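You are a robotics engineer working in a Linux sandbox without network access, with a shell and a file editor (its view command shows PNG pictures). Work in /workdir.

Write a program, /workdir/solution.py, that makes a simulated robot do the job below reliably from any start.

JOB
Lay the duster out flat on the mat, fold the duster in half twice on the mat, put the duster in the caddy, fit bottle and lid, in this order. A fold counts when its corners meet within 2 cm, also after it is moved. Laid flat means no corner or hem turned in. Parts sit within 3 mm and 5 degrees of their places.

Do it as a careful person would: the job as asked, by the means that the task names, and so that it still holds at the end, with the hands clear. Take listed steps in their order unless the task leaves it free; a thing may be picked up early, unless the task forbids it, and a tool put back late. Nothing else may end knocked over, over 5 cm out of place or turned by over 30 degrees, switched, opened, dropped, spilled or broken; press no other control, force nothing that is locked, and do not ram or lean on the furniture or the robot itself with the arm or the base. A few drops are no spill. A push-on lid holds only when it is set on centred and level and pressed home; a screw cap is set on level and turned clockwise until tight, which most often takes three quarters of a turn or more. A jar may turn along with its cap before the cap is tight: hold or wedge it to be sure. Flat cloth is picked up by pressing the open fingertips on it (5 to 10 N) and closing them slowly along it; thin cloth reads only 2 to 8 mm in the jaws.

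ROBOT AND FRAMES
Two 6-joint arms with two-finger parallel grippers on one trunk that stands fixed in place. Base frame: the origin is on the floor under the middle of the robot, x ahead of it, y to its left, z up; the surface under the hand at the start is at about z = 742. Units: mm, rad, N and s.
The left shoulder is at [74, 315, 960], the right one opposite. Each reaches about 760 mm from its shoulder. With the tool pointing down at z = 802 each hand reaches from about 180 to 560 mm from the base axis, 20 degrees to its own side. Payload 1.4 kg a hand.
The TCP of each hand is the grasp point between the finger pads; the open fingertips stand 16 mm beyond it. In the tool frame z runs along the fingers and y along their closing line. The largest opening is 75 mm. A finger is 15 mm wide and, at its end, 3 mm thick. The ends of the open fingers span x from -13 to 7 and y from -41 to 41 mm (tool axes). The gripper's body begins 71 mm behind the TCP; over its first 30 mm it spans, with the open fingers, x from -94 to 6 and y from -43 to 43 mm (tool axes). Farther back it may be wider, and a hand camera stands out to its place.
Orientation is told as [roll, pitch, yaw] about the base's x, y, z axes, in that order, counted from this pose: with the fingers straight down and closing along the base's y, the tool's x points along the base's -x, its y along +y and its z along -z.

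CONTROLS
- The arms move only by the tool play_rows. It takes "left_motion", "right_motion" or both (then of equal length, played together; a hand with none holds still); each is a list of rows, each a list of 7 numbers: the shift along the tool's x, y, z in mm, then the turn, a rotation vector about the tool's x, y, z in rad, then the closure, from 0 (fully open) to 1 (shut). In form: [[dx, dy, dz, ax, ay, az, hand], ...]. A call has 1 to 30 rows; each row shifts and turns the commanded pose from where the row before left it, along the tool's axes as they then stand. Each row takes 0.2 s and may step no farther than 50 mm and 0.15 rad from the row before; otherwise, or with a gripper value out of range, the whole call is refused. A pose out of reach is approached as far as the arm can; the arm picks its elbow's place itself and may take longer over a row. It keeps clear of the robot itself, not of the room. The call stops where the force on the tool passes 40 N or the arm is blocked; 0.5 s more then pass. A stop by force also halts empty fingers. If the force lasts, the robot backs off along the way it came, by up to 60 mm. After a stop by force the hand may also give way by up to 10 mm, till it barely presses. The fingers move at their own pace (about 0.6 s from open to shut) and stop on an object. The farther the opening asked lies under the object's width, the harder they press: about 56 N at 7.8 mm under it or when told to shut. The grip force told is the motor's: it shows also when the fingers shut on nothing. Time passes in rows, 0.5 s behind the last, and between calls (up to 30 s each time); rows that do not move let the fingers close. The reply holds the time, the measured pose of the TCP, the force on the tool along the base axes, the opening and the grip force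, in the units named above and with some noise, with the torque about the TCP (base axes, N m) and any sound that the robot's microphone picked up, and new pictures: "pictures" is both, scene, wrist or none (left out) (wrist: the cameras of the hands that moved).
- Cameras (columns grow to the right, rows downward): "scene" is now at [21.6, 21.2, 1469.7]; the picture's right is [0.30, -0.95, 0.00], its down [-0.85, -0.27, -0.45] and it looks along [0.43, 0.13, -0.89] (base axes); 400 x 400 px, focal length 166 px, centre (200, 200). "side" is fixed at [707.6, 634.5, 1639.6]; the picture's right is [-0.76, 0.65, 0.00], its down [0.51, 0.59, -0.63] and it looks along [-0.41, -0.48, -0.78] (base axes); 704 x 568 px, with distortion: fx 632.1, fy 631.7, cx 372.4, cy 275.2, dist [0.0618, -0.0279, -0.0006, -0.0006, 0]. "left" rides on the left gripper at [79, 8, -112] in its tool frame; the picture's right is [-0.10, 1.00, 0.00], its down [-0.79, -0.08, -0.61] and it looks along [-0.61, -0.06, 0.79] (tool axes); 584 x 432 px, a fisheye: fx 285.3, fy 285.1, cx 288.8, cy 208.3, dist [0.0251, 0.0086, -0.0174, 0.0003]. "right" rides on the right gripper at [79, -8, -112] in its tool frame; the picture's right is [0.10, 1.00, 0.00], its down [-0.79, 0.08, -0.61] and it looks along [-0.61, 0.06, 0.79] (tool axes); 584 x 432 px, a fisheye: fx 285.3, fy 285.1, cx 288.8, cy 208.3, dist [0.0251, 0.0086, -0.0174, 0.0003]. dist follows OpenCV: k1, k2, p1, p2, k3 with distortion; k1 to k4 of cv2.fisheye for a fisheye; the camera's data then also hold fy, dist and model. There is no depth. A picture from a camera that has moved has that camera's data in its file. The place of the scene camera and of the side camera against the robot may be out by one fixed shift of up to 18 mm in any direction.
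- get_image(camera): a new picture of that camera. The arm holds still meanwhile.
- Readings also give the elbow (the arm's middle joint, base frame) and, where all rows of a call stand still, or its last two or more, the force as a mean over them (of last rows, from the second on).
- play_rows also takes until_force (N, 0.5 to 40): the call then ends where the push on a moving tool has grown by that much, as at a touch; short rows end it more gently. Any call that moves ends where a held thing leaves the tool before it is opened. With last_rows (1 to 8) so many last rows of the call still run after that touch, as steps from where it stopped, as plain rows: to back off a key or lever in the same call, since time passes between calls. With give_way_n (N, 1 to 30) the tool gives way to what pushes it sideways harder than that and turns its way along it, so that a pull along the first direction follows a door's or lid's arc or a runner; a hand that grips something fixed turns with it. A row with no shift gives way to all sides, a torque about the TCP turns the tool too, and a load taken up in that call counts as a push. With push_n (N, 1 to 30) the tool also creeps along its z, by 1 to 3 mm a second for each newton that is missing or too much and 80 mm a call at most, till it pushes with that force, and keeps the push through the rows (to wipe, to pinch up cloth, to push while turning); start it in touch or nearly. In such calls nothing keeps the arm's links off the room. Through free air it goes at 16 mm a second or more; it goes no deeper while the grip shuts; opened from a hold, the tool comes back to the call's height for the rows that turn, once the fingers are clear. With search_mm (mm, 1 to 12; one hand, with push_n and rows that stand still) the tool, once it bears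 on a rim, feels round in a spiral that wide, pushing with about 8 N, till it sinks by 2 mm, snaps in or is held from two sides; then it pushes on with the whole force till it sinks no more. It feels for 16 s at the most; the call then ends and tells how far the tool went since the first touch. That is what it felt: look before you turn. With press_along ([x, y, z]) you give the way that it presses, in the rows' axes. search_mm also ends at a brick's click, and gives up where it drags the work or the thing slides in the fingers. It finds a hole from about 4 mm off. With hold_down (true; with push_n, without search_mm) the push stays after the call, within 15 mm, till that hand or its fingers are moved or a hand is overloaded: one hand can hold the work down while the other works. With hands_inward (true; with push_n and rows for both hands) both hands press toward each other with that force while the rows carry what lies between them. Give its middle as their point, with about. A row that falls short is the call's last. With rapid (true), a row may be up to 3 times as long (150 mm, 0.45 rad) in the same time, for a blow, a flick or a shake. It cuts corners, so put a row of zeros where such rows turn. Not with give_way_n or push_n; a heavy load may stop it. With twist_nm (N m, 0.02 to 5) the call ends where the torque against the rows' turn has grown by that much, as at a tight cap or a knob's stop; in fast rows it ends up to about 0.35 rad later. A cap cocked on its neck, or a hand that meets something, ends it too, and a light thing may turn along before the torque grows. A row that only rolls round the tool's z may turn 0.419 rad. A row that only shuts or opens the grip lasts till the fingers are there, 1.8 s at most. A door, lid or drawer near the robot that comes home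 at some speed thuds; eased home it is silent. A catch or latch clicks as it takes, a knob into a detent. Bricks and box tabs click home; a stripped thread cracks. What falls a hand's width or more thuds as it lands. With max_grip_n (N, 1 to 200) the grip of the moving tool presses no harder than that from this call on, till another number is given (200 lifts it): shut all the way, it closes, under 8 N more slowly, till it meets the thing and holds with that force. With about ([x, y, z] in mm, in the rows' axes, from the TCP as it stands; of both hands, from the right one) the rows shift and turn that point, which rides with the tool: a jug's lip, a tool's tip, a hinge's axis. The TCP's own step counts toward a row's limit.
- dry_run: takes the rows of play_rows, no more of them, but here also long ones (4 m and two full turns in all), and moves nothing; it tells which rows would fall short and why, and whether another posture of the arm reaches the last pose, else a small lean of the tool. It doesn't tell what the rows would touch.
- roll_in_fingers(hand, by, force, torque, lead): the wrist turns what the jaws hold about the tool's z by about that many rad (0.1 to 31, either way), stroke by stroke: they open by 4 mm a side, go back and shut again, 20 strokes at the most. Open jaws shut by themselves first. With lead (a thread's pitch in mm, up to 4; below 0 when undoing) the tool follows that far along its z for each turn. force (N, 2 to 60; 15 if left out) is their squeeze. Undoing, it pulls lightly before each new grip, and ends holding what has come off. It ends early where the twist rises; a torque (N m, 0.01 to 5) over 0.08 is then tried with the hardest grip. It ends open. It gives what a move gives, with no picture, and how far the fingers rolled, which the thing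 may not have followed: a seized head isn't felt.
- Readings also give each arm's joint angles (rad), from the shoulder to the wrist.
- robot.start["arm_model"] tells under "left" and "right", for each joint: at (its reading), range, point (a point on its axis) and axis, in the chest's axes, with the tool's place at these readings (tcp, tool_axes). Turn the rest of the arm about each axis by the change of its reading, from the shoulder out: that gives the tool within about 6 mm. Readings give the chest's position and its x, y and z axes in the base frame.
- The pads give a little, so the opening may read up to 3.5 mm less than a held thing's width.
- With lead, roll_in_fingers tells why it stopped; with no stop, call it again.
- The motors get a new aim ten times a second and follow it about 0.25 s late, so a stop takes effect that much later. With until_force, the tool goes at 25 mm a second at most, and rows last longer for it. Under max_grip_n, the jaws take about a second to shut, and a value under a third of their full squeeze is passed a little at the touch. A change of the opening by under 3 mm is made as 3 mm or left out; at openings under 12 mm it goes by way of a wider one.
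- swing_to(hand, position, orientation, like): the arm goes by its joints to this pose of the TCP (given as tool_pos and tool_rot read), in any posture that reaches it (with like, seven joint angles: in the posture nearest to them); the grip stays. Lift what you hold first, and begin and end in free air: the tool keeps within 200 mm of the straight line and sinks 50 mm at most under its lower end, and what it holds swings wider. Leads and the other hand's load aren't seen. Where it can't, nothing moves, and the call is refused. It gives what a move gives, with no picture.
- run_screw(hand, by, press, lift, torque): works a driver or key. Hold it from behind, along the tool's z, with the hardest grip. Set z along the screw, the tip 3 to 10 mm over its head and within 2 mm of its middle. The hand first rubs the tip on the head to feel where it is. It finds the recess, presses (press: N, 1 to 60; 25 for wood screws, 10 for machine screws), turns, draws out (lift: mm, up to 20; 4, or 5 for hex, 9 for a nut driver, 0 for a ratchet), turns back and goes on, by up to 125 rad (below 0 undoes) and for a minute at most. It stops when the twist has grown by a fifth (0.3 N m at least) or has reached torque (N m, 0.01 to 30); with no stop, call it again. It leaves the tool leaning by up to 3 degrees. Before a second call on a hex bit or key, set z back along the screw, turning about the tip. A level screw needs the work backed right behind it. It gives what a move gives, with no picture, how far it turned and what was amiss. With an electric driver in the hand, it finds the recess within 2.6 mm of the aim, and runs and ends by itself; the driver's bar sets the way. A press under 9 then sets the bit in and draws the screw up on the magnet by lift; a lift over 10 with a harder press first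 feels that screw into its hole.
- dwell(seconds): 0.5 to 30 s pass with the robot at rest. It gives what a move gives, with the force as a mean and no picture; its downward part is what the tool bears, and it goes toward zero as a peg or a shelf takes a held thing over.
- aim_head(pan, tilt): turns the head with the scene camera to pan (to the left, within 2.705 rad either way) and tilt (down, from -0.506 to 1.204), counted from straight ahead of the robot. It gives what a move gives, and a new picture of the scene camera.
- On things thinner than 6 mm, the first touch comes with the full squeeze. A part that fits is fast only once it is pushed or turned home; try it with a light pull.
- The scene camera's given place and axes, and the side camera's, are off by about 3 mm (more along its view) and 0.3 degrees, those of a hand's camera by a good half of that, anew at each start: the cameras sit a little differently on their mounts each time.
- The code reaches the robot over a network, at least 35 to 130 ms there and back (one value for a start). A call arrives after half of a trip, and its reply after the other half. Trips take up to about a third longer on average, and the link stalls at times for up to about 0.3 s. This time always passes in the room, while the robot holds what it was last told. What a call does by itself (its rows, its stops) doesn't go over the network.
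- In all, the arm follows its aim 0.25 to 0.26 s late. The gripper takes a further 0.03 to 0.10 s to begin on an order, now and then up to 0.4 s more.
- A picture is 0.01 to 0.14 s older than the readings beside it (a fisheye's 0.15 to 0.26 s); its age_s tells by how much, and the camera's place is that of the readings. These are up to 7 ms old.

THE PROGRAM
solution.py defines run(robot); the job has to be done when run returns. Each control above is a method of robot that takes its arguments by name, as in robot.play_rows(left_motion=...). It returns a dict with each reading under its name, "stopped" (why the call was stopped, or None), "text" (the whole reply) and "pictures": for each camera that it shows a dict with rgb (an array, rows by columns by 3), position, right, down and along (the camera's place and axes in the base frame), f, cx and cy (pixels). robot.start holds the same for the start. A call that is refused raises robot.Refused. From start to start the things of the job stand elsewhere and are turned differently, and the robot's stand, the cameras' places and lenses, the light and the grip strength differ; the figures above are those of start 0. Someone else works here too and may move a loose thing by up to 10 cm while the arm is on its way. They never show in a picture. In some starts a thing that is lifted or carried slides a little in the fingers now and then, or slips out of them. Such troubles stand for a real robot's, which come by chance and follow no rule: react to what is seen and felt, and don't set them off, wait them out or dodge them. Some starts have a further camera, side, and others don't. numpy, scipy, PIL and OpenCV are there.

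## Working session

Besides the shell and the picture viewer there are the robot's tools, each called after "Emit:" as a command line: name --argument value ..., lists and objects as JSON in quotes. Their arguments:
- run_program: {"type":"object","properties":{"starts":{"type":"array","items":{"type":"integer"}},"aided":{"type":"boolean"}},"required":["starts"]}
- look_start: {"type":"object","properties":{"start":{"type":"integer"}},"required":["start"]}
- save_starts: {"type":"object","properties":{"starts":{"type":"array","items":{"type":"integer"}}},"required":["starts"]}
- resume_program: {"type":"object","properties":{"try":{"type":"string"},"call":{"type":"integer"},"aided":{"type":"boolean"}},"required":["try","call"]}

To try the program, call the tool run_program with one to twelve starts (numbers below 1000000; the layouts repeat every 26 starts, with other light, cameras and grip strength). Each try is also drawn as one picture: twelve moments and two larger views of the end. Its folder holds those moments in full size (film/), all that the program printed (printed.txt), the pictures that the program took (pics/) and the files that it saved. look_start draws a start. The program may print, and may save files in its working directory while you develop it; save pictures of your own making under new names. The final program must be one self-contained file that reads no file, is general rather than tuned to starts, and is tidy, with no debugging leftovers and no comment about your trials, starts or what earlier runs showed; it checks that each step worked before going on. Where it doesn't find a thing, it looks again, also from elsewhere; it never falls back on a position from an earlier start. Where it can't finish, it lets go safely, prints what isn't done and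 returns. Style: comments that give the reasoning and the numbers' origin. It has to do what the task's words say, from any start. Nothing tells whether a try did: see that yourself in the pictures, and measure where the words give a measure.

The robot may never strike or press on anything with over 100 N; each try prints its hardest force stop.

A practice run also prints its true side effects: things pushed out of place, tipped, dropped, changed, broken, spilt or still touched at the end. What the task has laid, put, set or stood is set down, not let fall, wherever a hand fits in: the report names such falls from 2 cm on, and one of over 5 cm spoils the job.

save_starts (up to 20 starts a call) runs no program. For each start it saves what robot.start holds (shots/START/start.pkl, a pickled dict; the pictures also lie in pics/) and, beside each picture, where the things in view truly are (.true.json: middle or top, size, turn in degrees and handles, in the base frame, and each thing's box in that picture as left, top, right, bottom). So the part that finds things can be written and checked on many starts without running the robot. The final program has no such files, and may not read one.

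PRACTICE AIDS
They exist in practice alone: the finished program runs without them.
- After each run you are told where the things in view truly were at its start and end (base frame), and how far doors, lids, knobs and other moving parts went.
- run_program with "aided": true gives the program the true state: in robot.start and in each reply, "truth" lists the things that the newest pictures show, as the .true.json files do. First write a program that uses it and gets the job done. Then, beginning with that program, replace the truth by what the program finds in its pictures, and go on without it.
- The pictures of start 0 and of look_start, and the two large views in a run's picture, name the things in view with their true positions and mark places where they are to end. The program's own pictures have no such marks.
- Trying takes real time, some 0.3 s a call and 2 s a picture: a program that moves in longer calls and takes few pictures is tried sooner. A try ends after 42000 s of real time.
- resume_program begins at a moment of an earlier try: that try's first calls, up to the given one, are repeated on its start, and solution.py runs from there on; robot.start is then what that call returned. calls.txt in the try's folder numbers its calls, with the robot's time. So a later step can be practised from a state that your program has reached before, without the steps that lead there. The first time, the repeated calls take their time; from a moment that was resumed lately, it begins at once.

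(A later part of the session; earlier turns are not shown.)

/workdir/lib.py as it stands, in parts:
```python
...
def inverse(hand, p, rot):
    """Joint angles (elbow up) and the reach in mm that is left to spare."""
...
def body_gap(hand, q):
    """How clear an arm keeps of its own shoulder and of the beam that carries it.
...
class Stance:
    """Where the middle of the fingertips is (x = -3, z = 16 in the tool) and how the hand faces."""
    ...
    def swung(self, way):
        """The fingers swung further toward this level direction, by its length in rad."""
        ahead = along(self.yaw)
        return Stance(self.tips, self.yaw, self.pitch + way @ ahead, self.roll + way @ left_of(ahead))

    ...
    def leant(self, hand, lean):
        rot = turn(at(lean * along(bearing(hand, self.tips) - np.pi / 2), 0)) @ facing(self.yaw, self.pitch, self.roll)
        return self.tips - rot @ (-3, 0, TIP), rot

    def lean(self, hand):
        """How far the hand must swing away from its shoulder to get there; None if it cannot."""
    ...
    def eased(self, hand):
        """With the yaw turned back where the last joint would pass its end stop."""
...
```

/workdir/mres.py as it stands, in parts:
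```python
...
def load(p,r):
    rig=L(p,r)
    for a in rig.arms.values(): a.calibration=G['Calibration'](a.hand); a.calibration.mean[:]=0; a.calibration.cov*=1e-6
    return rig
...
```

View /workdir/v/a.png

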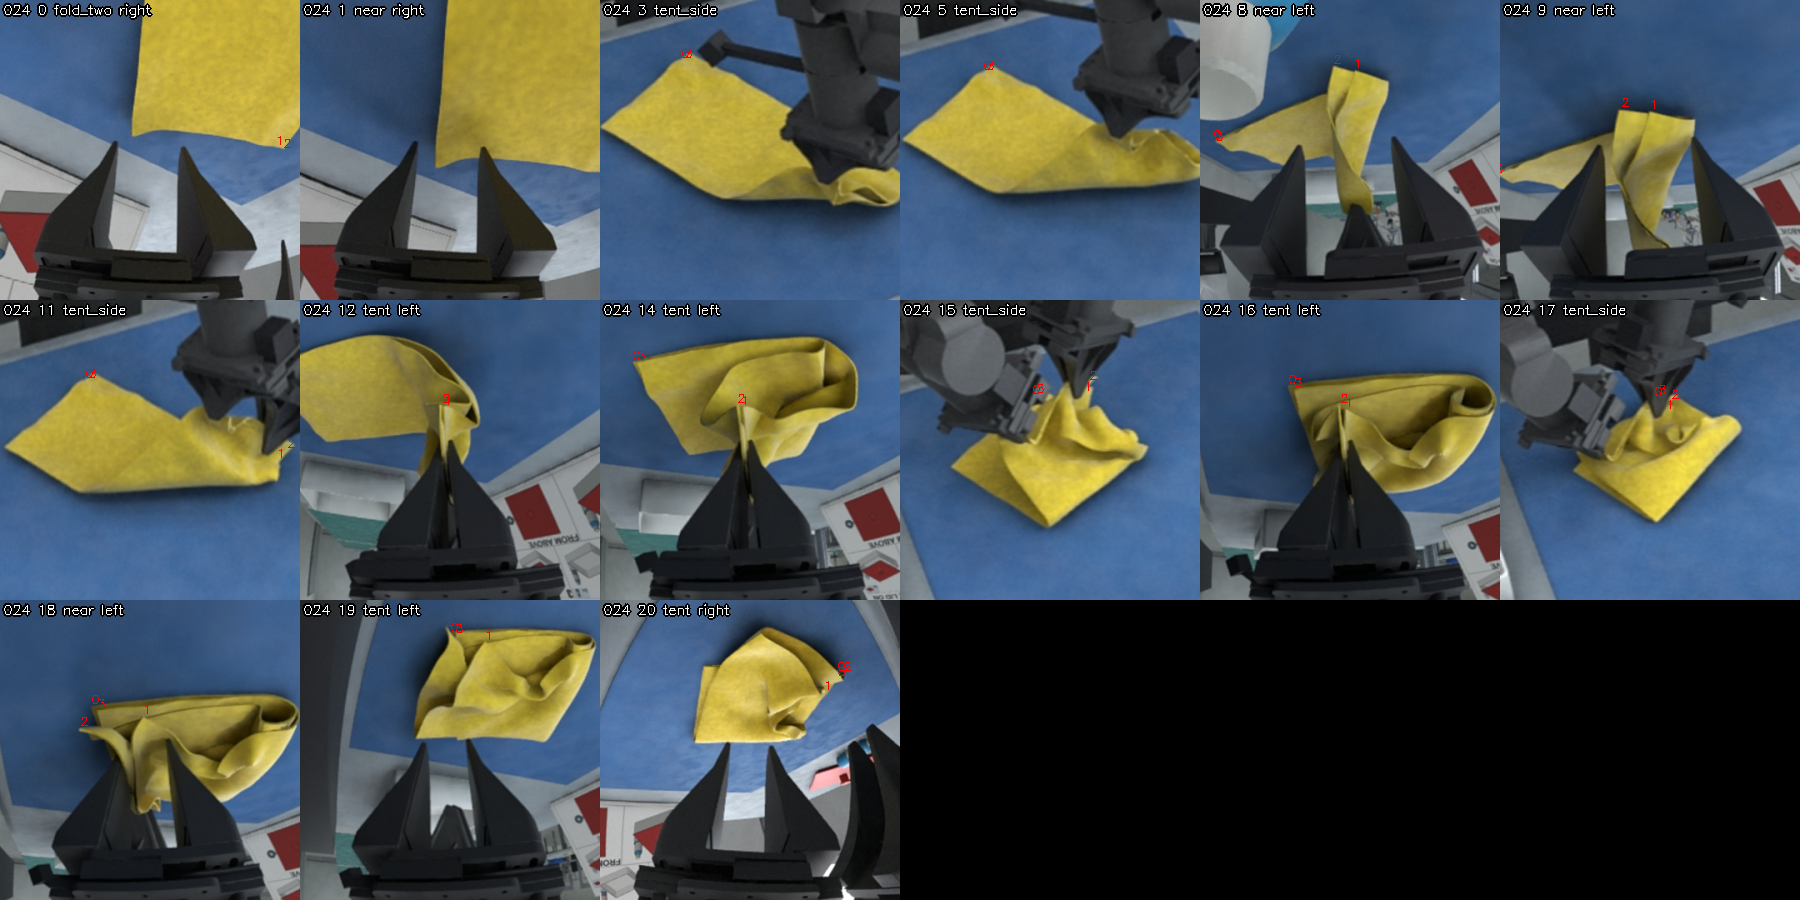

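```bash
cd /workdir; cat > t43.py <<'E'
from lib import *
import json,glob
print([tuple(int(v) for v in next(t for t in json.load(open(glob.glob(f'shots/{s}/pics/*scene.true.json')[0])) if t['name']=='mat' and 'top' in t)['top'][:2]) for s in range(26)] if 0 else '')
def info(hand,st):
    e=st.eased(hand); le=e.lean(hand)
    if le is None: return '  none  '
    return '%.2f/%3d%s'%(le,min(99,body_gap(hand,inverse(hand,*e.leant(hand,le))[0])),'*' if abs(e.yaw-st.yaw)>.02 else ' ')
print('far end, right hand; lean/body; rows y; cols x')
for yaw,pitch,sw in ((1.57,.45,0),(1.57,.45,-.4),(1.2,.45,0),(1.2,.7,0),(2.1,.7,0),(2.35,.7,0),(1.57,.6,0),(1.2,.6,0)):
    print('yaw',yaw,'pitch',pitch,'swing out',sw)
    for y in (-100,-50,0):
        print('   ',y,[info('right',Stance((x,y,760),yaw,pitch).swung(np.array([sw,0]))) for x in (480,510,540,570,600,630)])
print('near end')
for yaw,pitch,sw in ((1.57,.45,0),(1.57,.45,.3),(1.57,.45,.6),(1.57,.6,0),(.9,.7,0),(1.2,.45,.3),(1.9,.45,.3)):
    print('yaw',yaw,'pitch',pitch,'swing out',sw)
    for y in (-100,0):
        print('   ',y,[info('right',Stance((x,y,760),yaw,pitch).swung(np.array([sw,0]))) for x in (240,260,280,300,320,340)])
E
python3 t43.py; ls shots/0 shots/0/pics
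```

```text
far end, right hand; lean/body; rows y; cols x
yaw 1.57 pitch 0.45 swing out 0
    -100 ['0.00/ 99 ', '0.00/ 99 ', '0.00/ 99 ', '0.02/ 92 ', '0.13/ 90 ', '0.25/ 89 ']
    -50 ['0.00/ 99 ', '0.00/ 99 ', '0.00/ 99 ', '0.07/ 90 ', '0.18/ 89 ', '0.30/ 87 ']
    0 ['0.00/ 99 ', '0.00/ 99 ', '0.04/ 90 ', '0.14/ 88 ', '0.25/ 86 ', '0.37/ 84 ']
yaw 1.57 pitch 0.45 swing out -0.4
    -100 ['0.08/ 89 ', '0.20/ 90 ', '0.32/ 91 ', '0.43/ 90 ', '0.55/ 90 ', '0.67/ 88 ']
    -50 ['0.14/ 89 ', '0.26/ 90 ', '0.37/ 90 ', '0.49/ 89 ', '0.60/ 87 ', '0.73/ 85 ']
    0 ['0.21/ 88 ', '0.33/ 88 ', '0.44/ 87 ', '0.55/ 86 ', '0.67/ 85 ', '0.79/ 82 ']
yaw 1.2 pitch 0.45 swing out 0
    -100 ['0.00/ 99 ', '0.00/ 99 ', '0.00/ 99 ', '0.00/ 99 ', '0.03/ 90 ', '0.15/ 89 ']
    -50 ['0.00/ 99 ', '0.00/ 99 ', '0.00/ 99 ', '0.00/ 95 ', '0.09/ 89 ', '0.20/ 87 ']
    0 ['0.00/ 99 ', '0.00/ 99 ', '0.00/ 99 ', '0.06/ 88 ', '0.17/ 87 ', '0.28/ 84 ']
yaw 1.2 pitch 0.7 swing out 0
    -100 ['0.00/ 99 ', '0.00/ 99 ', '0.00/ 99 ', '0.00/ 99 ', '0.00/ 99 ', '0.00/ 87 ']
    -50 ['0.00/ 99 ', '0.00/ 99 ', '0.00/ 99 ', '0.00/ 99 ', '0.00/ 99 ', '0.04/ 85 ']
    0 ['0.00/ 99 ', '0.00/ 99 ', '0.00/ 99 ', '0.00/ 99 ', '0.00/ 89 ', '0.10/ 82 ']
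yaw 2.1 pitch 0.7 swing out 0
    -100 ['0.00/ 99 ', '0.01/ 88*', '0.12/ 88*', '0.24/ 88*', '0.37/ 87*', '0.49/ 85*']
    -50 ['0.00/ 99 ', '0.07/ 88 ', '0.19/ 87 ', '0.32/ 86 ', '0.44/ 85 ', '0.58/ 82 ']
    0 ['0.00/ 87 ', '0.12/ 87 ', '0.24/ 86 ', '0.37/ 84 ', '0.50/ 82 ', '0.63/ 79 ']
yaw 2.35 pitch 0.7 swing out 0
    -100 ['0.00/ 99*', '0.00/ 90*', '0.11/ 88*', '0.23/ 88*', '0.35/ 87*', '0.47/ 85*']
    -50 ['0.00/ 92*', '0.09/ 87*', '0.21/ 88*', '0.32/ 86*', '0.44/ 85*', '0.56/ 82*']
    0 ['0.11/ 87*', '0.21/ 86*', '0.32/ 86*', '0.43/ 84*', '0.54/ 82*', '0.67/ 79*']
yaw 1.57 pitch 0.6 swing out 0
    -100 ['0.00/ 99 ', '0.00/ 99 ', '0.00/ 99 ', '0.00/ 95 ', '0.10/ 89 ', '0.22/ 87 ']
    -50 ['0.00/ 99 ', '0.00/ 99 ', '0.00/ 99 ', '0.02/ 89 ', '0.14/ 87 ', '0.26/ 85 ']
    0 ['0.00/ 99 ', '0.00/ 99 ', '0.00/ 95 ', '0.08/ 87 ', '0.20/ 85 ', '0.32/ 82 ']
yaw 1.2 pitch 0.6 swing out 0
    -100 ['0.00/ 99 ', '0.00/ 99 ', '0.00/ 99 ', '0.00/ 99 ', '0.00/ 99 ', '0.06/ 88 ']
    -50 ['0.00/ 99 ', '0.00/ 99 ', '0.00/ 99 ', '0.00/ 99 ', '0.00/ 91 ', '0.11/ 86 ']
    0 ['0.00/ 99 ', '0.00/ 99 ', '0.00/ 99 ', '0.00/ 98 ', '0.06/ 86 ', '0.18/ 83 ']
near end
yaw 1.57 pitch 0.45 swing out 0
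    -100 ['0.00/-13 ', '0.00/  6 ', '0.00/ 26 ', '0.00/ 46 ', '0.00/ 66 ', '0.00/ 86 ']
    0 ['0.00/-13 ', '0.00/  6 ', '0.00/ 26 ', '0.00/ 46 ', '0.00/ 66 ', '0.00/ 86 ']
yaw 1.57 pitch 0.45 swing out 0.3
    -100 ['0.00/-26 ', '0.00/-19 ', '0.00/  0 ', '0.00/ 20 ', '0.00/ 40 ', '0.00/ 60 ']
    0 ['0.00/-26 ', '0.00/-19 ', '0.00/  0 ', '0.00/ 20 ', '0.00/ 40 ', '0.00/ 60 ']
yaw 1.57 pitch 0.45 swing out 0.6
    -100 ['  none  ', '0.00/-26 ', '0.00/-18 ', '0.00/  1 ', '0.00/ 16 ', '0.00/ 31 ']
    0 ['0.00/-45 ', '0.00/-26 ', '0.00/-18 ', '0.00/  1 ', '0.00/ 16 ', '0.00/ 31 ']
yaw 1.57 pitch 0.6 swing out 0
    -100 ['0.00/-13 ', '0.00/  6 ', '0.00/ 26 ', '0.00/ 46 ', '0.00/ 66 ', '0.00/ 86 ']
    0 ['0.00/-13 ', '0.00/  6 ', '0.00/ 26 ', '0.00/ 46 ', '0.00/ 66 ', '0.00/ 86 ']
yaw 0.9 pitch 0.7 swing out 0
    -100 ['  none  ', '0.00/-24 ', '0.00/-13 ', '0.00/  6 ', '0.00/ 26 ', '0.00/ 46 ']
    0 ['0.00/-24 ', '0.00/-24 ', '0.00/-13 ', '0.00/  6 ', '0.00/ 26 ', '0.00/ 46 ']
yaw 1.2 pitch 0.45 swing out 0.3
    -100 ['0.00/-26 ', '0.00/-24 ', '0.00/ -4 ', '0.00/ 15 ', '0.00/ 35 ', '0.00/ 55 ']
    0 ['0.00/-26 ', '0.00/-24 ', '0.00/ -4 ', '0.00/ 15 ', '0.00/ 35 ', '0.00/ 55 ']
yaw 1.9 pitch 0.45 swing out 0.3
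    -100 ['0.00/-26 ', '0.00/-17 ', '0.00/  2 ', '0.00/ 22 ', '0.00/ 42 ', '0.00/ 62 ']
    0 ['0.00/-26 ', '0.00/-17 ', '0.00/  2 ', '0.00/ 22 ', '0.00/ 42 ', '0.00/ 62 ']
shots/0:
pics
start.pkl

shots/0/pics:
000_left.json
000_left.png
000_left.true.json
000_right.json
000_right.png
000_right.true.json
000_scene.json
000_scene.png
000_scene.true.json
000_side.json
000_side.png
000_side.true.json
```

```bash
cd /workdir; cat e10.py | cut -c1-260; grep -n "'S'" e*.py | cut -c1-200 | head
```

```text
def stack_grips(rig, hand, spot, out, inward, V, pitches=PITCHES, facing=False):
    kind, depth, inset = V['kind'], V['depth'], V['inset']
    diag = unit(out - inward)
    if kind == 'S':
        offset, closing, bite, draw, face = -depth*diag, left_of(diag), min(2*depth+18, 75), 0, -diag
    elif kind == 'T':
        offset, closing, bite, draw, face = inset*inward - 26*out, -out, 44, 1, inward
    else:
        if kind == 'L': out, inward = -inward, -out
        if kind == 'D': out, inset = diag, 0
        clear = 4 if kind == 'D' else 8
        bite = min(depth+clear, 75); offset, closing, draw, face = inset*inward + (clear-bite/2)*out, -out, 1, inward
    yaws = [heading(face)] if facing else heading(closing) + np.array([-.5, .5])*np.pi
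    gs = []
    for more, st in stances_at(rig, hand, at(spot.tip[:2]+offset, MAT_Z), yaws, pitches):
        if abs(along(st.yaw) @ closing) > .25: continue
        g = Grip(spot if isinstance(spot, Corner) else None, st, bite, draw*bite/2*closing, more, V['step']/2 if kind not in 'ST' else 0)
        if not V['keep']: g.step = 0
        g.full = draw*bite/2*closing
        if not V['drawn']: g.draw *= 0
        g.tip = spot.tip; gs.append(g)
    return gs
def variant(rng, layers, kinds='EEEEEESSSLD'):
    kind = rng.choice(list(kinds))
    return dict(kind=str(kind), depth=int(rng.choice([18, 24, 28] if kind == 'S' else [36, 48, 48, 62])), inset=int(rng.choice([10, 20])),
                step=float(rng.choice([0, 1.2, 2.4])*layers), keep=int(rng.random() < .5), drawn=int(rng.random() < .8), force=float(rng.choice([3, 7])), press=int(rng.random() < .35))
def snap(rig, hand, label):
    dev_look(rig, [hand], label); return own(rig)
def release(rig, hands, press=0):
    if press: return let_go(rig, hands, 12)
    arms = {h: rig.arms[h] for h in hands}; w = {h: min(a.grip.bite+12, OPENING) for h, a in arms.items()}
    rig.rub({h: -a.grip.shift(a.stance)*w[h]/a.grip.bite for h, a in arms.items()}, w, 0, 7); rise(rig, hands)
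def union_tip(c, out, inward):
    return (c[:, :2] @ out).max()*out + (c[:, :2] @ inward).min()*inward
def trial(rig, hand, ids, out, inward, V, keep_hold=False):
    c0 = own(rig)[ids]; spot = Spot(union_tip(c0, out, inward), unit(out-inward))
    gs = [g for g in stack_grips(rig, hand, spot, out, inward, V, V['pitches'], V['pitches'][0] > .3) if grips_gap(rig, {hand: g}) > 0]
    if not gs: say('no stance', V['kind']); return None
    g = gs[0] if 'twist' not in V else min(gs, key=lambda g: g.cost + 2*max(abs(wrap(g.stance.yaw+V['twist'])-.1)-1.6, 0))
    got = pinch(rig, {hand: g}, V['force'], lift=45); w = rig.arms[hand].width
    c1 = snap(rig, hand, 'held'); loc = lambda c: np.c_[(c[:, :2]-spot.tip[:2]) @ out, (c[:, :2]-spot.tip[:2]) @ inward, c[:, 2]-MAT_Z]
    ok = bool(got) and (c1[ids, 2] > MAT_Z+28).all()
    txt = ['TRIAL', len(ids), json.dumps({k: v for k, v in V.items() if k != 'pitches'}), 'pitch %.1f' % g.stance.pitch, 'ids', list(map(int, ids)), 'OK' if ok else 'BAD', 'w', w, 'before', loc(c0).round().astype(int).tolist(), 'held', loc(c1[ids]).round().ast
    if ok and keep_hold: say(*txt); return True
    if got:
        rig.line(({hand: Stance(g.shut().tips+(3+len(ids)/2)*UP*(not V['press']), g.stance.yaw, g.stance.pitch)}, 10), still=1); release(rig, [hand], V['press'])
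    else: rise(rig, [hand])
    say(*txt, 'after', loc(snap(rig, hand, 'after')[ids]).round().astype(int).tolist())
    return bool(ok) and not keep_hold
def look_fold(rig, centre, way, half):
    d = survey(rig, SIDE, Square(centre, 0, half), 360); box = d.rectangle(way); dev_fold(rig, d, box, box.outside(d.border)); return d, box
def end_ids(rig, strip, end):
    return np.argsort(-end*(own(rig)[:, :2] @ strip.axes[1]))[:2]
def strip_trials(rig, strip, rng, n):
    hand = 'right' if strip.axes[0][1] > 0 else 'left'; park(rig, [OTHER[hand]]); res = []
    for k in range(n):
        ends = [(norm(np.diff(own(rig)[end_ids(rig, strip, e)], axis=0)), e) for e in (1, -1)]
        good = [e for gap_, e in ends if gap_ < 16]
        if not good: break
        e = good[(k//2) % len(good)]
        V = variant(rng, 2); V['pitches'] = [.5] if V['kind'] in 'ES' and rng.random() < .55 else PITCHES
        r = trial(rig, hand, end_ids(rig, strip, e), e*strip.axes[1], strip.axes[0], V)
        if r is None: V['pitches'] = PITCHES; r = trial(rig, hand, end_ids(rig, strip, e), e*strip.axes[1], strip.axes[0], V)
        res.append((V, r))
    return res
def corner_near(duster, place, out):
    near = [c for c in duster.corners if norm(c.tip[:2]-place) < 22 and c.out @ out > .7]
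    return min(near, key=lambda c: norm(c.tip[:2]-place)) if near else Spot(place, out)
class Doubling:
    def __init__(s, rig, grips, way, end, length):
        s.rig, s.way, s.end, s.length = rig, way, end, length
        s.base = {h: Stance(g.shut().tips, g.stance.yaw, g.stance.pitch) for h, g in grips.items()}
        s.hem = np.mean([g.tip[:2] for g in grips.values()], axis=0); s.depth = DUSTER-length
    def at(s, place, height):
        return {h: st.moved(at(place+s.depth*s.way-s.hem, 0)).raised_to(MAT_Z+height).eased(h) for h, st in s.base.items()}
    def out(s):
        first, L = s.hem-s.depth*s.way, s.length
        return [(s.at(first-15*s.way, 110), 20), (s.at((first+s.end+60*s.way)/2-10*s.way, 215), 26), (s.at(s.end+65*s.way, L+22), 26), (s.at(s.end-20*s.way, L-35), 22),
                (s.at(s.end-205*s.way, L-148), 22), (s.at(s.end-165*s.way, L-160), 14)]
    def back(s, end):
        R = s.length-DUSTER/2
        return [(s.at(end+(-DUSTER/2+a*R)*s.way, b*R+6), st) for a, b, st in ((.35, .74, 16), (.71, .5, 14), (.92, .2, 10), (1, 0, 6))]
    def cost(s):
        cost = 0
        for st, _ in s.out()[2:5]+s.back(s.end)[-1:]:
            leans = [x.lean(h) for h, x in st.items()]
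            if None in leans or min(body_gap(h, inverse(h, *x.leant(h, l))[0]) for (h, x), l in zip(st.items(), leans)) < 0: return np.inf
            cost += sum(leans)*(1 if st['left'].tips[2] < 800 else .3)+max(-s.rig.stance_gap(st), 0)/10+sum(abs(wrap(x.yaw-s.base[h].yaw)) for h, x in st.items())
        return cost
def plan_doubling(rig, duster, strip, V, Vc, quiet=False):
    closed = 'left' if strip.axes[0][1] > 0 else 'right'; op = OTHER[closed]; best = np.inf, None, None
    for e in (1, -1):
        out = e*strip.axes[1]
        spots = {h: (corner_near(duster, strip.place((sd*strip.half[0], e*strip.half[1])), unit(out+sd*strip.axes[0])), -sd*strip.axes[0]) for h, sd in ((closed, 1), (op, -1))}
        for po, pc in sorted(product((.2, .35, .5, .65), (.35, .5, .65, .8)), key=lambda p: 1.4*p[0]+p[1]):
            gs = {h: stack_grips(rig, h, spots[h][0], out, spots[h][1], v, [p], True)[:1] for h, v, p in ((op, V, po), (closed, Vc, pc))}
            if not all(gs.values()): continue
            gs = {h: g[0] for h, g in gs.items()}
            if grips_gap(rig, gs) < 4: continue
            length = DUSTER-np.mean([g.overhang(out) if g.spot else (g.tip-g.shut().tips)[:2] @ out for g in gs.values()])
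            for wish in product((350, 390, 430), (-40, 10, 60)):
                ext = 74*np.abs(left_of(out))+100*np.abs(out)
                d = Doubling(rig, gs, out, rig.floor.nearest(wish, ext+14)+74*out, length)
                best = min(best, (sum(g.cost for g in gs.values())+d.cost()+.001*norm(d.end-74*out-(400, -20)), gs, d), key=lambda b: b[0])
            break
    if best[1] is None: raise Failed('no plan for doubling')
    if not quiet: say('DOUBLING cost', float(best[0]), 'way', best[2].way*100, 'end', best[2].end, 'length', float(best[2].length), 'pitches', [g.stance.pitch for g in best[1].values()], 'open', op)
    return best[1], best[2], op
def double(rig, duster, strip, V, Vc, first):
    grips, d, op = plan_doubling(rig, duster, strip, V, Vc); e = np.sign(d.way @ strip.axes[1]); ids = end_ids(rig, strip, e); far = end_ids(rig, strip, -e); c0 = own(rig)
    if first:
        got = pinch(rig, {OTHER[op]: grips[OTHER[op]]}, V['force'], lift=first)
        got += pinch(rig, {op: grips[op]}, V['force'], lift=40)
    else: got = pinch(rig, grips, V['force'], lift=40)
    c1 = snap(rig, op, 'held'); ok = len(got) == 2 and (c1[ids, 2] > MAT_Z+24).all()
    say('PAIR', json.dumps(V), Vc['kind'], 'first', first, 'ids', ids.tolist(), 'OK' if ok else 'BAD', 'w', [rig.arms[h].width for h in (op, OTHER[op])], 'gap0', norm(np.diff(c0[ids], axis=0)), 'held', (c1[ids]-at(grips[op].tip, MAT_Z)).round().tolist())
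    if not ok:
        if got: rig.line(({h: d.base[h].moved(4*UP) for h in got}, 10), still=1); release(rig, got, 0)
        rise(rig, SIDE); return None
    legs = d.out(); rig.line(*legs[:3], still=1); dev_look(rig, [], 'draped')
    if len(holding(rig)) < 2: raise Failed('slipped')
    rig.line(*legs[3:], still=3)
    views = [rig.look(h) for h in SIDE]; dev_look(rig, [], 'tent')
    side = grips[op].tip[:2]-d.hem; want = d.end+side; true = own(rig)[far, :2].mean(0); seen = []
    for v in views:
        cs = [c for c in Sighting(v, want, 110).corners if c.out @ unit(d.way+unit(side)) > .75 and norm(c.tip[:2]-want) < 60]
        seen += [c.tip[:2] for c in sorted(cs, key=lambda c: norm(c.tip[:2]-want))[:1]]
    say('TAIL true-want', np.array([(true-want) @ d.way, (true-want) @ unit(side)]), 'pair', (own(rig)[far]-at(true, MAT_Z)).round().tolist(), 'seen-true', [(x-true).round().tolist() for x in seen])
    rig.line(*d.back(true-side), still=1); rig.settle(SIDE, tries=2); dev_look(rig, [op], 'laid')
    release(rig, SIDE, 0)
    c = snap(rig, op, 'after'); say('DOUBLED', np.c_[(c[:, :2]-true) @ d.way, (c[:, :2]-true) @ unit(side), c[:, 2]-MAT_Z][[*ids, *far]].round().tolist(), 'max', gaps(rig).max())
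    return true-side-74*d.way, d.way
class NoCorners: corners = []
def fold_options(rig, choices, slants):
    plans = []
    for slant in slants:
        extent = DUSTER / 2 * np.abs([np.sin(slant), np.cos(slant)]) + DUSTER / 4 * np.abs([np.cos(slant), np.sin(slant)])
        for wish in ((410, 10), (410, 70), (445, 10), (445, 70)):
            centre = rig.floor.nearest(wish, extent + 12)
            for left, right, side in product(choices["left"], choices["right"], (-1, 1)):
                drape = Drape(rig, {"left": left.stance, "right": right.stance}, centre, rig.floor.yaw + slant, side)
                plans.append((left.cost+right.cost+drape.cost()+1.5*abs(abs(slant)-1.57)+.3*(drape.way[1] < 0), {"left": left, "right": right}, drape))
    best = np.inf, None, None; V = dict(kind='E', depth=48, inset=12, step=2.4, keep=0, drawn=1, force=6.)
    for cost, grips, drape in sorted(plans, key=lambda p: p[0])[:12]:
        if cost+.7 > best[0]: break
        try: g, d, _ = plan_doubling(rig, NoCorners, Square(drape.centre, heading(drape.way), (72, 147)), V, dict(V, inset=14), True)
        except Failed: continue
        best = min(best, (cost+sum(x.cost for x in g.values())+d.cost(), grips, drape), key=lambda b: b[0])
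    return best[1:] if best[1] else min(plans, key=lambda p: p[0])[1:]
def plan_first_fold(rig, box):
    choices = {}
    for hand, side in SIDE.items():
        spot = Spot(box.place((0, side * box.half[1])), side * box.axes[1])
        grips = grips_at(rig, hand, spot, -15 * spot.out, box.axes[0], FOLD_BITE)
        choices[hand] = [next(g for g in grips if np.sign(g.stance.yaw) == way) for way in {np.sign(g.stance.yaw) for g in grips}]
    if not all(choices.values()): raise Failed('hems out of reach')
    return fold_options(rig, choices, (1.0, 1.15, 1.3, 1.45, -1.25, -1.4))
def redrape(rig, duster, strip):
    grips = {}
    for h, e in zip(SIDE, (1, -1) if strip.axes[1][1] > 0 else (-1, 1)):
        grips[h] = grips_at(rig, h, Spot(strip.place((strip.half[0], e*strip.half[1])), e*strip.axes[1], raised=True), -15*e*strip.axes[1]-17*strip.axes[0], strip.axes[0], 44)[0]
    if grips_gap(rig, grips) < -5: raise Failed('no room for redrape')
    if len(pinch(rig, grips)) < 2: raise Failed('no hold for redrape')
    st = {h: a.stance for h, a in rig.arms.items()}; slant = TwoHands(st).line-np.pi/2
    d = Drape(rig, st, rig.floor.nearest(strip.centre, 160), slant, np.sign(along(slant) @ strip.axes[0])); d.perform(); return d
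def carry(rig, way, lead, twist):
    hand, caddy = 'right', rig.caddy; st = rig.arms[hand].stance; g = rig.arms[hand].grip
    end = caddy.centre+(104-(g.tip-g.shut().tips)[:2] @ lead)*way+np.zeros(2)
    run = unit(way+.25*min([*caddy.axes, *-caddy.axes], key=lambda a: a[1]))
    def over(back, z):
        p = end-back*run; return {hand: Stance(at(p, z), wrist_yaw(hand, p, st.yaw+twist))}
    rig.line((over(290, 800), 16), (over(215, 828), 16), still=1); dev_look(rig, [], 'carried')
    if hand not in holding(rig): raise Failed('slipped')
    rig.line((over(90, 828), 16), still=1); dev_look(rig, [], 'carried')
    rig.line((over(35, 800), 14), (over(0, 754), 10), still=1); dev_look(rig, [hand], 'inside')
    rig.rub({hand: -g.shift(rig.arms[hand].stance)*.7}, {hand: .7*g.bite}, 0, 5); rig.arms[hand].grip = None
    rig.line((rig.shifted([hand], 25*UP), 8), (rig.shifted([hand], 120*UP), 20))
def run(robot):
    global json; import json
    robot = Spy(robot); rig = Rig(robot); DEV['limit'] = 760; i = DEV['var'] % 12; rng = np.random.default_rng(DEV['var']); DEV['excess'] = DEV['stray'] = 20
    try:
        calibrate(rig); DEV['rig'] = rig; take_stock(rig); opener = Opener(rig); work = work_square(rig); stage = 'open'; tested = i % 2; res = []; tries = 0
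        for _ in range(80):
            try:
                if stage == 'open':
                    duster = survey(rig, SIDE, Square(work.centre, work.yaw, work.half+30))
                    if duster is None or rig.mat.outside(duster.centre) > 0: fetch(rig); continue
                    dev_round(rig, duster)
                    if opener.is_done(duster) or (DEV['t'] > 330 and duster.spread > .955):
                        drape = fold_once(rig, duster); drape.perform(); stage = 'strip'; centre, way = drape.centre, drape.way; opener = Opener(rig)
                    else: opener.step(duster)
                elif stage == 'strip':
                    duster, strip = look_fold(rig, centre, way, 175); centre, way = strip.centre, strip.axes[0]; save_state(rig, '1_%d' % DEV['calls'])
                    eg = [norm(np.diff(own(rig)[end_ids(rig, strip, e)], axis=0)) for e in (1, -1)]
                    if not .42 < duster.spread < .58 or max(eg) > 60: stage = 'open'
                    elif max(eg) > 17 and tries >= 0: tries = -1; drape = redrape(rig, duster, strip); centre, way = drape.centre, drape.way
                    elif not tested or (tries >= 4 and tries % 3 == 1): tested = 1; tries = max(tries, 0)+(tries > 0); res += strip_trials(rig, strip, rng, 8)
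                    else:
                        good = [V for V, r in res if r and V['kind'] in 'ES']
                        V = dict(good[rng.integers(len(good))]) if good and tries < 2 else variant(rng, 2, 'EEES') if tries > 0 else dict(kind='ES'[i == 5 or i == 11], depth=[48, 24][i == 5 or i == 11], inset=12, step=2.4, keep=0, drawn=1, force=6.)
                        V.pop('pitches', 0); V['drawn'] = 1; tries = max(tries, 0)+1
                        Vc = dict(V, kind='T', inset=12) if V['kind'] == 'S' or (i//2+tries) % 2 else dict(V, inset=14)
                        r = double(rig, duster, strip, V, Vc, first=25*(rng.random() < .25))
                        if r: centre, way = r; stage = 'packet'
                elif stage == 'packet':
                    duster, box = look_fold(rig, centre, way, 110); centre = box.centre; save_state(rig, '2_%d' % DEV['calls'])
                    if gaps(rig).max() > 50: stage = 'open'; continue
                    park(rig, ['left']); locate_caddy(rig); c = own(rig)[:, :2].mean(0)
                    ax = [a*np.sign(a @ (c-box.centre)) for a in box.axes]; lead = unit(ax[0]+ax[1])
                    ways = [unit(sx*rig.caddy.axes[0]+sy*rig.caddy.axes[1]) for sx in (1, -1) for sy in (1, -1)]; ways = [w for w in ways if w[1] < 0]
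                    def wcost(w):
                        x = rig.caddy.centre[0]-200*w[0]*.8
                        return abs(wrap(heading(w)-heading(lead)))+max(x-520, 290-x, 0)/40
                    cway = min(ways, key=wcost); twist = wrap(heading(cway)-heading(lead))
                    for k in range(5):
                        V = variant(rng, 4, 'EESSLD'); V['pitches'] = PITCHES; V['twist'] = round(twist, 2)
                        if trial(rig, 'right', np.arange(4), ax[0], -ax[1], V, keep_hold=True):
                            carry(rig, cway, lead, twist); lies_in_caddy(rig, box.axes[0]); say('DONE duster', gaps(rig).max()); stage = 'parts'; break
                        if gaps(rig).max() > 45: break
                else:
                    for part in (Bottle, Lid): fit_part(rig, part); say('DONE', part.name)
                    break
            except Failed as e:
                say('FAILED', e); retreat(rig)
                if stage == 'parts': break
                if stage == 'strip': tries += 1
            except (IndexError, AttributeError, TypeError, ValueError):
                import traceback; say('CRASH', traceback.format_exc()); retreat(rig); stage = 'open'
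    except TimeUp: say('TIME UP')
e10.py:4:    if kind == 'S':
e10.py:25:    return dict(kind=str(kind), depth=int(rng.choice([18, 24, 28] if kind == 'S' else [36, 48, 48, 62])), inset=int(rng.choice([10, 20])),
e10.py:202:                        Vc = dict(V, kind='T', inset=12) if V['kind'] == 'S' or (i//2+tries) % 2 else dict(V, inset=14)
```

```bash
cd /workdir; cat src/p04_looking.py src/p06_cloth_sight.py
```

```text
# ----------------------------------------------------------------------------
# Looking
# ----------------------------------------------------------------------------

def scene_view(rig, target):
    """A picture from the head, turned to the target."""
    pan = np.clip(heading(target), -2.7, 2.7)
    tilt = np.clip(np.arctan2(1470 - MAT_Z, norm(target[:2]) - 20), 0, 1.2)   # the head is at z = 1470
    return View(rig.take(rig.robot.aim_head(pan=float(pan), tilt=float(tilt)))["pictures"]["scene"])


def find_mat(view):
    """The mat in a picture from the head, or None."""
    for part in blobs(view.blue(), 300):
        points = view.on_plane(np.argwhere(part)[:, ::-1], MAT_Z)[:, :2]
        centre, size, angle = cv2.minAreaRect(points.astype(np.float32))
        if np.abs(np.array(size) / (2 * MAT_HALF) - 1).max() > 0.15:
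            continue
        border = view.on_plane(mat_border(view), MAT_Z)
        first = np.r_[centre, wrap(np.radians(angle), np.pi / 2)]
        border = border[np.abs(Square(first[:2], first[2], MAT_HALF).outside(border)) < 25]
        if len(border) > 60:
            fit = least_squares(lambda x: Square(x[:2], x[2], MAT_HALF).outside(border), first,
                                loss="soft_l1", f_scale=3, x_scale=[1, 1, 0.005]).x
            return Square(fit[:2], fit[2], MAT_HALF)
    return None


def viewpoint(rig, hand, points, distance, unlike=(), divide=None):
    """A pose from which the hand's camera sees these points steeply and past its shut fingers.

    With `divide`, the arm keeps to its own side of that y, for the other's sake."""
    offset, mount = hand_camera(hand)
    points, now = np.reshape(points, (-1, 3)), rig.angles(hand)
    centre, best = points.mean(0), (np.inf, None)
    home, rng = bearing(hand, centre), np.random.default_rng(0)
    for _ in range(5000):
        rot = turn(rng.uniform(-0.2, 1.0) * at(along(home - np.pi / 2), 0)) @ \
            facing(home + rng.uniform(-2.0, 2.0), rng.uniform(-0.7, 0.3))
        sight = rot @ mount @ unit([rng.uniform(-0.6, 0.6), rng.uniform(-0.5, -0.1), 1])
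        eye = centre - sight * distance * rng.uniform(0.85, 1.2)
        p = eye - rot @ offset
        if sight[2] > -0.7 or not reaches(hand, p, rot):
            continue
        c = (points - eye) @ rot @ mount
        radius = np.hypot(c[:, 0], c[:, 1]) + 1e-9
        uv = (289, 208) + 285 * c[:, :2] * (np.arctan2(radius, c[:, 2]) / radius)[:, None]
        seen = (uv[:, 1] > 12) & (np.hypot(*(uv - (289, 208)).T) < 275) & ~behind_gripper(uv, 0)
        q = inverse(hand, p, rot)[0]
        cost = 8 * (1 - seen.mean()) + 3 * (1 + sight[2]) + abs(norm(eye - centre) / distance - 1)
        cost += 0.1 * np.abs(q - now).max() + sum(max(0.0, 1.5 - norm(eye - v.p) / 100) for v in unlike)
        if cost >= best[0]:
            continue
        shape = balls(hand, q)
        if divide is None:
            apart = gap(shape, balls(OTHER[hand], rig.angles(OTHER[hand])))
        else:
            apart = 2 * (SIDE[hand] * (shape[:, 1] - divide) - shape[:, 3]).min()
        if apart > 30 and rig.room_gap(hand, q) > 20:
            best = cost, (p, rot)
    if best[1] is None:
        raise Failed("the %s hand finds no place to look from" % hand)
    return best[1]


def park(rig, hands, still=0):
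    goals = {hand: rest_stance(hand) for hand in hands
             if norm(rig.arms[hand].goal[0] - rest_stance(hand).pose(hand)[0]) > 1}
    if goals:
        rig.swing(goals, still)


def look_at(rig, hands, points, distance, unlike=()):
    """Moves these empty hands to good viewpoints and takes a picture with each."""
    divide = float(np.clip(np.mean(points, axis=0)[1], -20, 80)) if len(hands) == 2 else None
    poses = {hand: viewpoint(rig, hand, points, distance, unlike, divide) for hand in hands}
    for hand in hands:
        rig.arms[hand].closure = 1.0
    rig.swing(poses, still=3)
    return [rig.look(hand) for hand in hands]


def spread_over(square, z, count=5):
    grid = np.linspace(-1, 1, count)
    return np.array([at(square.place(square.half * np.array([a, b])), z) for a in grid for b in grid])


def leaflet_boxes(mat, foot):
    """The leaflet stands behind the job's things and leans back; it is 265 mm high."""
    return {"leaflet's foot": (Square(mat.place((foot + 530, 0)), mat.yaw, 500), 830.0),
            "leaflet's top": (Square(mat.place((foot + 585, 0)), mat.yaw, 500), 1010.0)}


def calibrate(rig):
    """Finds the mat, then lets each hand see it from several sides until its pictures hold no surprise."""
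    park(rig, SIDE, still=1)
    for target in ((430, 50), (430, 300), (430, -250), (700, 0)):
        rig.mat = find_mat(scene_view(rig, np.array(target, float)))
        if rig.mat is not None:
            break
    else:
        raise Failed("the mat was not found")
    # Until the things are found, the hands keep above the tallest of them, the bottle.
    rig.room = {"things": (Square(rig.mat.centre, 0, 2000), 846.0), **leaflet_boxes(rig.mat, MAT_HALF)}
    seen, agreed = [], dict.fromkeys(SIDE, 0)
    for _ in range(6):
        seen = seen[-4:] + look_at(rig, SIDE, spread_over(rig.mat, MAT_Z), 430, unlike=seen)
        for hand, view in zip(SIDE, seen[-2:]):
            if view.support < 100 or (agreed[hand] and norm(view.surprise[:3]) > 16):
                rig.arms[hand].calibration, agreed[hand] = Calibration(hand), 0
            else:
                agreed[hand] += 1
        if min(agreed.values()) >= 2:
            break
    else:
        raise Failed("the hands do not see the mat's edges")
    # The head's camera may be out by 18 mm. That now shows as a shift of both arms'
    # bases; moving the mat instead keeps the sums about reach right.
    shift = np.mean([arm.calibration.mean[24:26] for arm in rig.arms.values()], axis=0)
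    rig.mat.centre -= shift
    for arm in rig.arms.values():
        arm.calibration.mean[24:26] -= shift
        arm.goal = arm.pose()


# ----------------------------------------------------------------------------
# Seeing the duster
# ----------------------------------------------------------------------------

DUSTER = 295.0          # its side, as it measures when flat
CLOTH_Z = MAT_Z + 2     # where its hems lie


def borders(mask, origin):
    """The outer border of each part of a map: anticlockwise, a point to each mm."""
    contours, _ = cv2.findContours(mask.astype(np.uint8), cv2.RETR_EXTERNAL, cv2.CHAIN_APPROX_NONE)
    for contour in sorted(contours, key=cv2.contourArea, reverse=True):
        if cv2.contourArea(contour) < 300:
            break
        points = ndimage.gaussian_filter1d(contour[:, 0, ::-1] + origin, 1.0, axis=0, mode="wrap")
        if np.sum(cross2(points, np.roll(points, -1, axis=0))) < 0:
            points = points[::-1]
        points = np.vstack([points, points[:1]])
        way = np.r_[0, np.cumsum(np.linalg.norm(np.diff(points, axis=0), axis=1))]
        yield np.c_[tuple(np.interp(np.arange(0, way[-1]), way, points[:, k]) for k in (0, 1))]


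class Spot:
    """A point of the duster's outline, the way out of the cloth there, and where it was seen from.

    A `raised` one, such as a fold's edge, is placed only roughly by a single picture."""

    def __init__(self, tip, out, eye=None, raised=False):
        self.tip, self.out, self.eye, self.raised = at(tip, CLOTH_Z), out, eye, raised


class Corner(Spot):
    """A point that juts out of the duster's outline."""

    def __init__(self, border, index, eye):
        steps, ways, feet, self.runs, self.hems = np.arange(1, 200), [], [], [], []
        for side in (1, -1):
            edge = border[(index + side * steps) % len(border)]
            foot, way = edge[4:24].mean(0), unit(edge[14:24].mean(0) - edge[4:14].mean(0))
            straight = (np.abs(cross2(way, edge - foot)) < 2 + 0.08 * steps) & ((edge - foot) @ way > 0.9 * steps - 20)
            self.runs.append(int(np.argmin(np.r_[straight, False])))
            self.hems.append(edge)
            ways.append(way)
            feet.append(foot)
        self.ways = ways    # along its two hems; the cloth is on the first one's left and the second one's right
        self.angle = float(np.arccos(np.clip(ways[0] @ ways[1], -1, 1)))
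        super().__init__(border[index], unit([ways[0][1] - ways[1][1], ways[1][0] - ways[0][0]] - ways[0] - ways[1]), eye)
        self.apex = feet[0] + ways[0] * cross2(feet[1] - feet[0], ways[1]) / max(cross2(ways[0], ways[1]), 0.1)
        self.blunt = norm(self.apex - border[index])
        self.creases = 0.0

    def hem_spot(self, hem, distance):
        edge = self.hems[hem]
        way = unit(edge[distance + 20] - edge[distance - 20])
        return Spot(edge[distance], left_of(way) * (1 if hem else -1), self.eye)

    def rate(self):
        """0 to 1: how much it looks like a true corner that lies free.

        Those are square, sharp, smooth, and their hems run straight for a while.
        A fold that meets a hem looks much the same, but shows a crease or a round tip."""
        square = 0.25 + 0.75 * min(ramp(self.angle, 2.3, 1.75), 0.5 + 0.5 * ramp(self.angle, 0.8, 1.25))
        sharp = 0.3 + 0.7 * ramp(self.blunt * np.sin(self.angle / 2), 5.5, 2.5)
        free = 0.25 + 0.45 * ramp(min(self.runs), 20, 60) + 0.3 * ramp(max(self.runs), 40, 130)
        self.quality = square * sharp * free * (0.45 + 0.55 * ramp(self.creases, 0.05, 0.02))


class Sighting:
    """The duster in one picture, as a map of the mat's plane with 1 mm to a cell."""

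    def __init__(self, view, centre, half):
        cells = np.arange(-half, half + 1.0)
        grid = np.stack(np.meshgrid(centre[0] + cells, centre[1] + cells, [CLOTH_Z], indexing="ij"), -1)[:, :, 0]
        uv = view.project(grid).reshape(len(cells), len(cells), 2).astype(np.float32)

        def mapped(image):
            return cv2.remap(image.astype(np.float32), uv, None, cv2.INTER_LINEAR)

        self.origin, inside = grid[0, 0, :2], view.inside(uv)
        self.cloth = inside & (mapped(view.yellowness()) > 0.11)
        self.hidden = ~inside | (mapped(view.covered & ~view.yellow() & ~view.blue()) > 0.5)
        self.hidden &= ndimage.binary_dilation(ndimage.binary_erosion(self.hidden, iterations=3), iterations=4)
        self.blind = ndimage.binary_dilation(self.hidden, iterations=4)
        self.cloth = ndimage.binary_fill_holes(self.cloth)
        shade = cv2.GaussianBlur(np.log(mapped(view.smooth[..., :2].sum(2)) + 10), (0, 0), 1.5)
        slope = np.hypot(*np.gradient(shade))
        within = ndimage.binary_erosion(self.cloth, iterations=6)
        self.corners = []
        for border in borders(self.cloth, self.origin):
            ahead, behind = np.roll(border, -14, axis=0) - border, border - np.roll(border, 14, axis=0)
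            bend = np.arctan2(cross2(behind, ahead), np.sum(behind * ahead, axis=1))
            for index in np.flatnonzero((bend > 0.5) & (bend == ndimage.maximum_filter1d(bend, 25, mode="wrap"))):
                if self.blind[self.cell(border[(index + np.arange(-10, 11)) % len(border)])].any():
                    continue
                corner = Corner(border, index, view.p)
                near = within & (np.linalg.norm(grid - corner.tip, axis=2) < 42)
                corner.creases = float(np.percentile(slope[near], 95)) if near.any() else 1.0
                corner.rate()
                self.corners.append(corner)

    def cell(self, points):
        index = np.clip(np.round(np.asarray(points)[..., :2] - self.origin).astype(int), 0, len(self.cloth) - 1)
        return index[..., 0], index[..., 1]


def meeting(eyes, points):
    """Where the rays from the eyes through the points pass nearest to each other, and by how much they miss."""
    across = [np.eye(3) - np.outer(*[unit(p - eye)] * 2) for eye, p in zip(eyes, points)]
    spot = np.linalg.solve(sum(across) + 1e-9 * np.eye(3), sum(a @ eye for a, eye in zip(across, eyes)))
    return spot, 2 * max(norm(a @ (spot - eye)) for a, eye in zip(across, eyes))


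class Duster:
    """What one or two pictures tell of the duster: outline, area and corners."""

    def __init__(self, views, centre, half=MAT_HALF + 90):
        sightings = [Sighting(view, centre, half) for view in views]
        # A raised part hides some mat behind it, but another piece for each camera.
        mask = np.any([s.cloth for s in sightings], axis=0) & np.all([s.cloth | s.blind for s in sightings], axis=0)
        parts = blobs(mask, 2500)
        if not parts:
            raise Failed("the duster was not found")
        first, last, self.eye = sightings[0], sightings[-1], views[0].p
        self.border = next(borders(parts[0], first.origin))
        self.spread = parts[0].sum() / DUSTER**2
        self.centre = np.argwhere(parts[0]).mean(0) + first.origin
        self.unseen = int(np.sum(first.blind[first.cell(self.border)] & last.blind[last.cell(self.border)]))
        self.corners, left_over = [], sorted(last.corners if last is not first else [], key=lambda c: -c.quality)
        for corner in sorted(first.corners, key=lambda c: -c.quality):
            for twin in left_over:
                spot, miss = meeting((corner.eye, twin.eye), (corner.tip, twin.tip))
                if miss < 6 and MAT_Z - 10 < spot[2] < MAT_Z + 50 and corner.out @ twin.out > 0.7:
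                    left_over.remove(twin)
                    corner.tip, corner.out = spot, unit(corner.out + twin.out)
                    # What stands off the mat mostly has other layers under it.
                    corner.quality = (corner.quality + twin.quality) / 2 * (0.5 + 0.5 * ramp(spot[2], 775, 752))
                    break
            else:
                corner.quality *= 0.9 if last is first or last.blind[last.cell(corner.tip)] else 0.4
            self.corners.append(corner)
        for corner in left_over:
            corner.quality *= 0.9 if first.blind[first.cell(corner.tip)] else 0.4
        self.corners = [c for c in self.corners + left_over
                        if np.linalg.norm(self.border - c.tip[:2], axis=1).min() < 22]
        self.corners.sort(key=lambda c: -c.quality)

    def rectangle(self, way):
        """The rectangle that its outline follows best, with its first axis nearest to this direction."""
        centre, size, angle = cv2.minAreaRect(self.border.astype(np.float32))
        turns = int(np.round(wrap(heading(way) - np.radians(angle)) / (np.pi / 2)))
        first = np.r_[centre, np.radians(angle) + turns * np.pi / 2, np.roll(size, turns) / 2]
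        x = least_squares(lambda x: Square(x[:2], x[2], x[3:]).outside(self.border), first,
                          loss="soft_l1", f_scale=2, x_scale=[1, 1, 0.01, 1, 1]).x
        return Square(x[:2], x[2], x[3:])

    def tips(self, box):
        """The points of its outline that reach farthest toward the corners of this rectangle."""
        return np.array([self.border[np.argmax(self.border @ way)] for way in Square((0, 0), box.yaw, 1).corners()])

    def bulge(self, a, b):
        """How far the outline strays from the straight line between two of its points."""
        i, j = sorted(int(np.argmin(np.linalg.norm(self.border - p[:2], axis=1))) for p in (a, b))
        arcs = self.border[i:j + 1], np.vstack([self.border[j:], self.border[:i + 1]])
        return min(float(np.abs(cross2(unit((b - a)[:2]), arc - a[:2])).max()) for arc in arcs)
```

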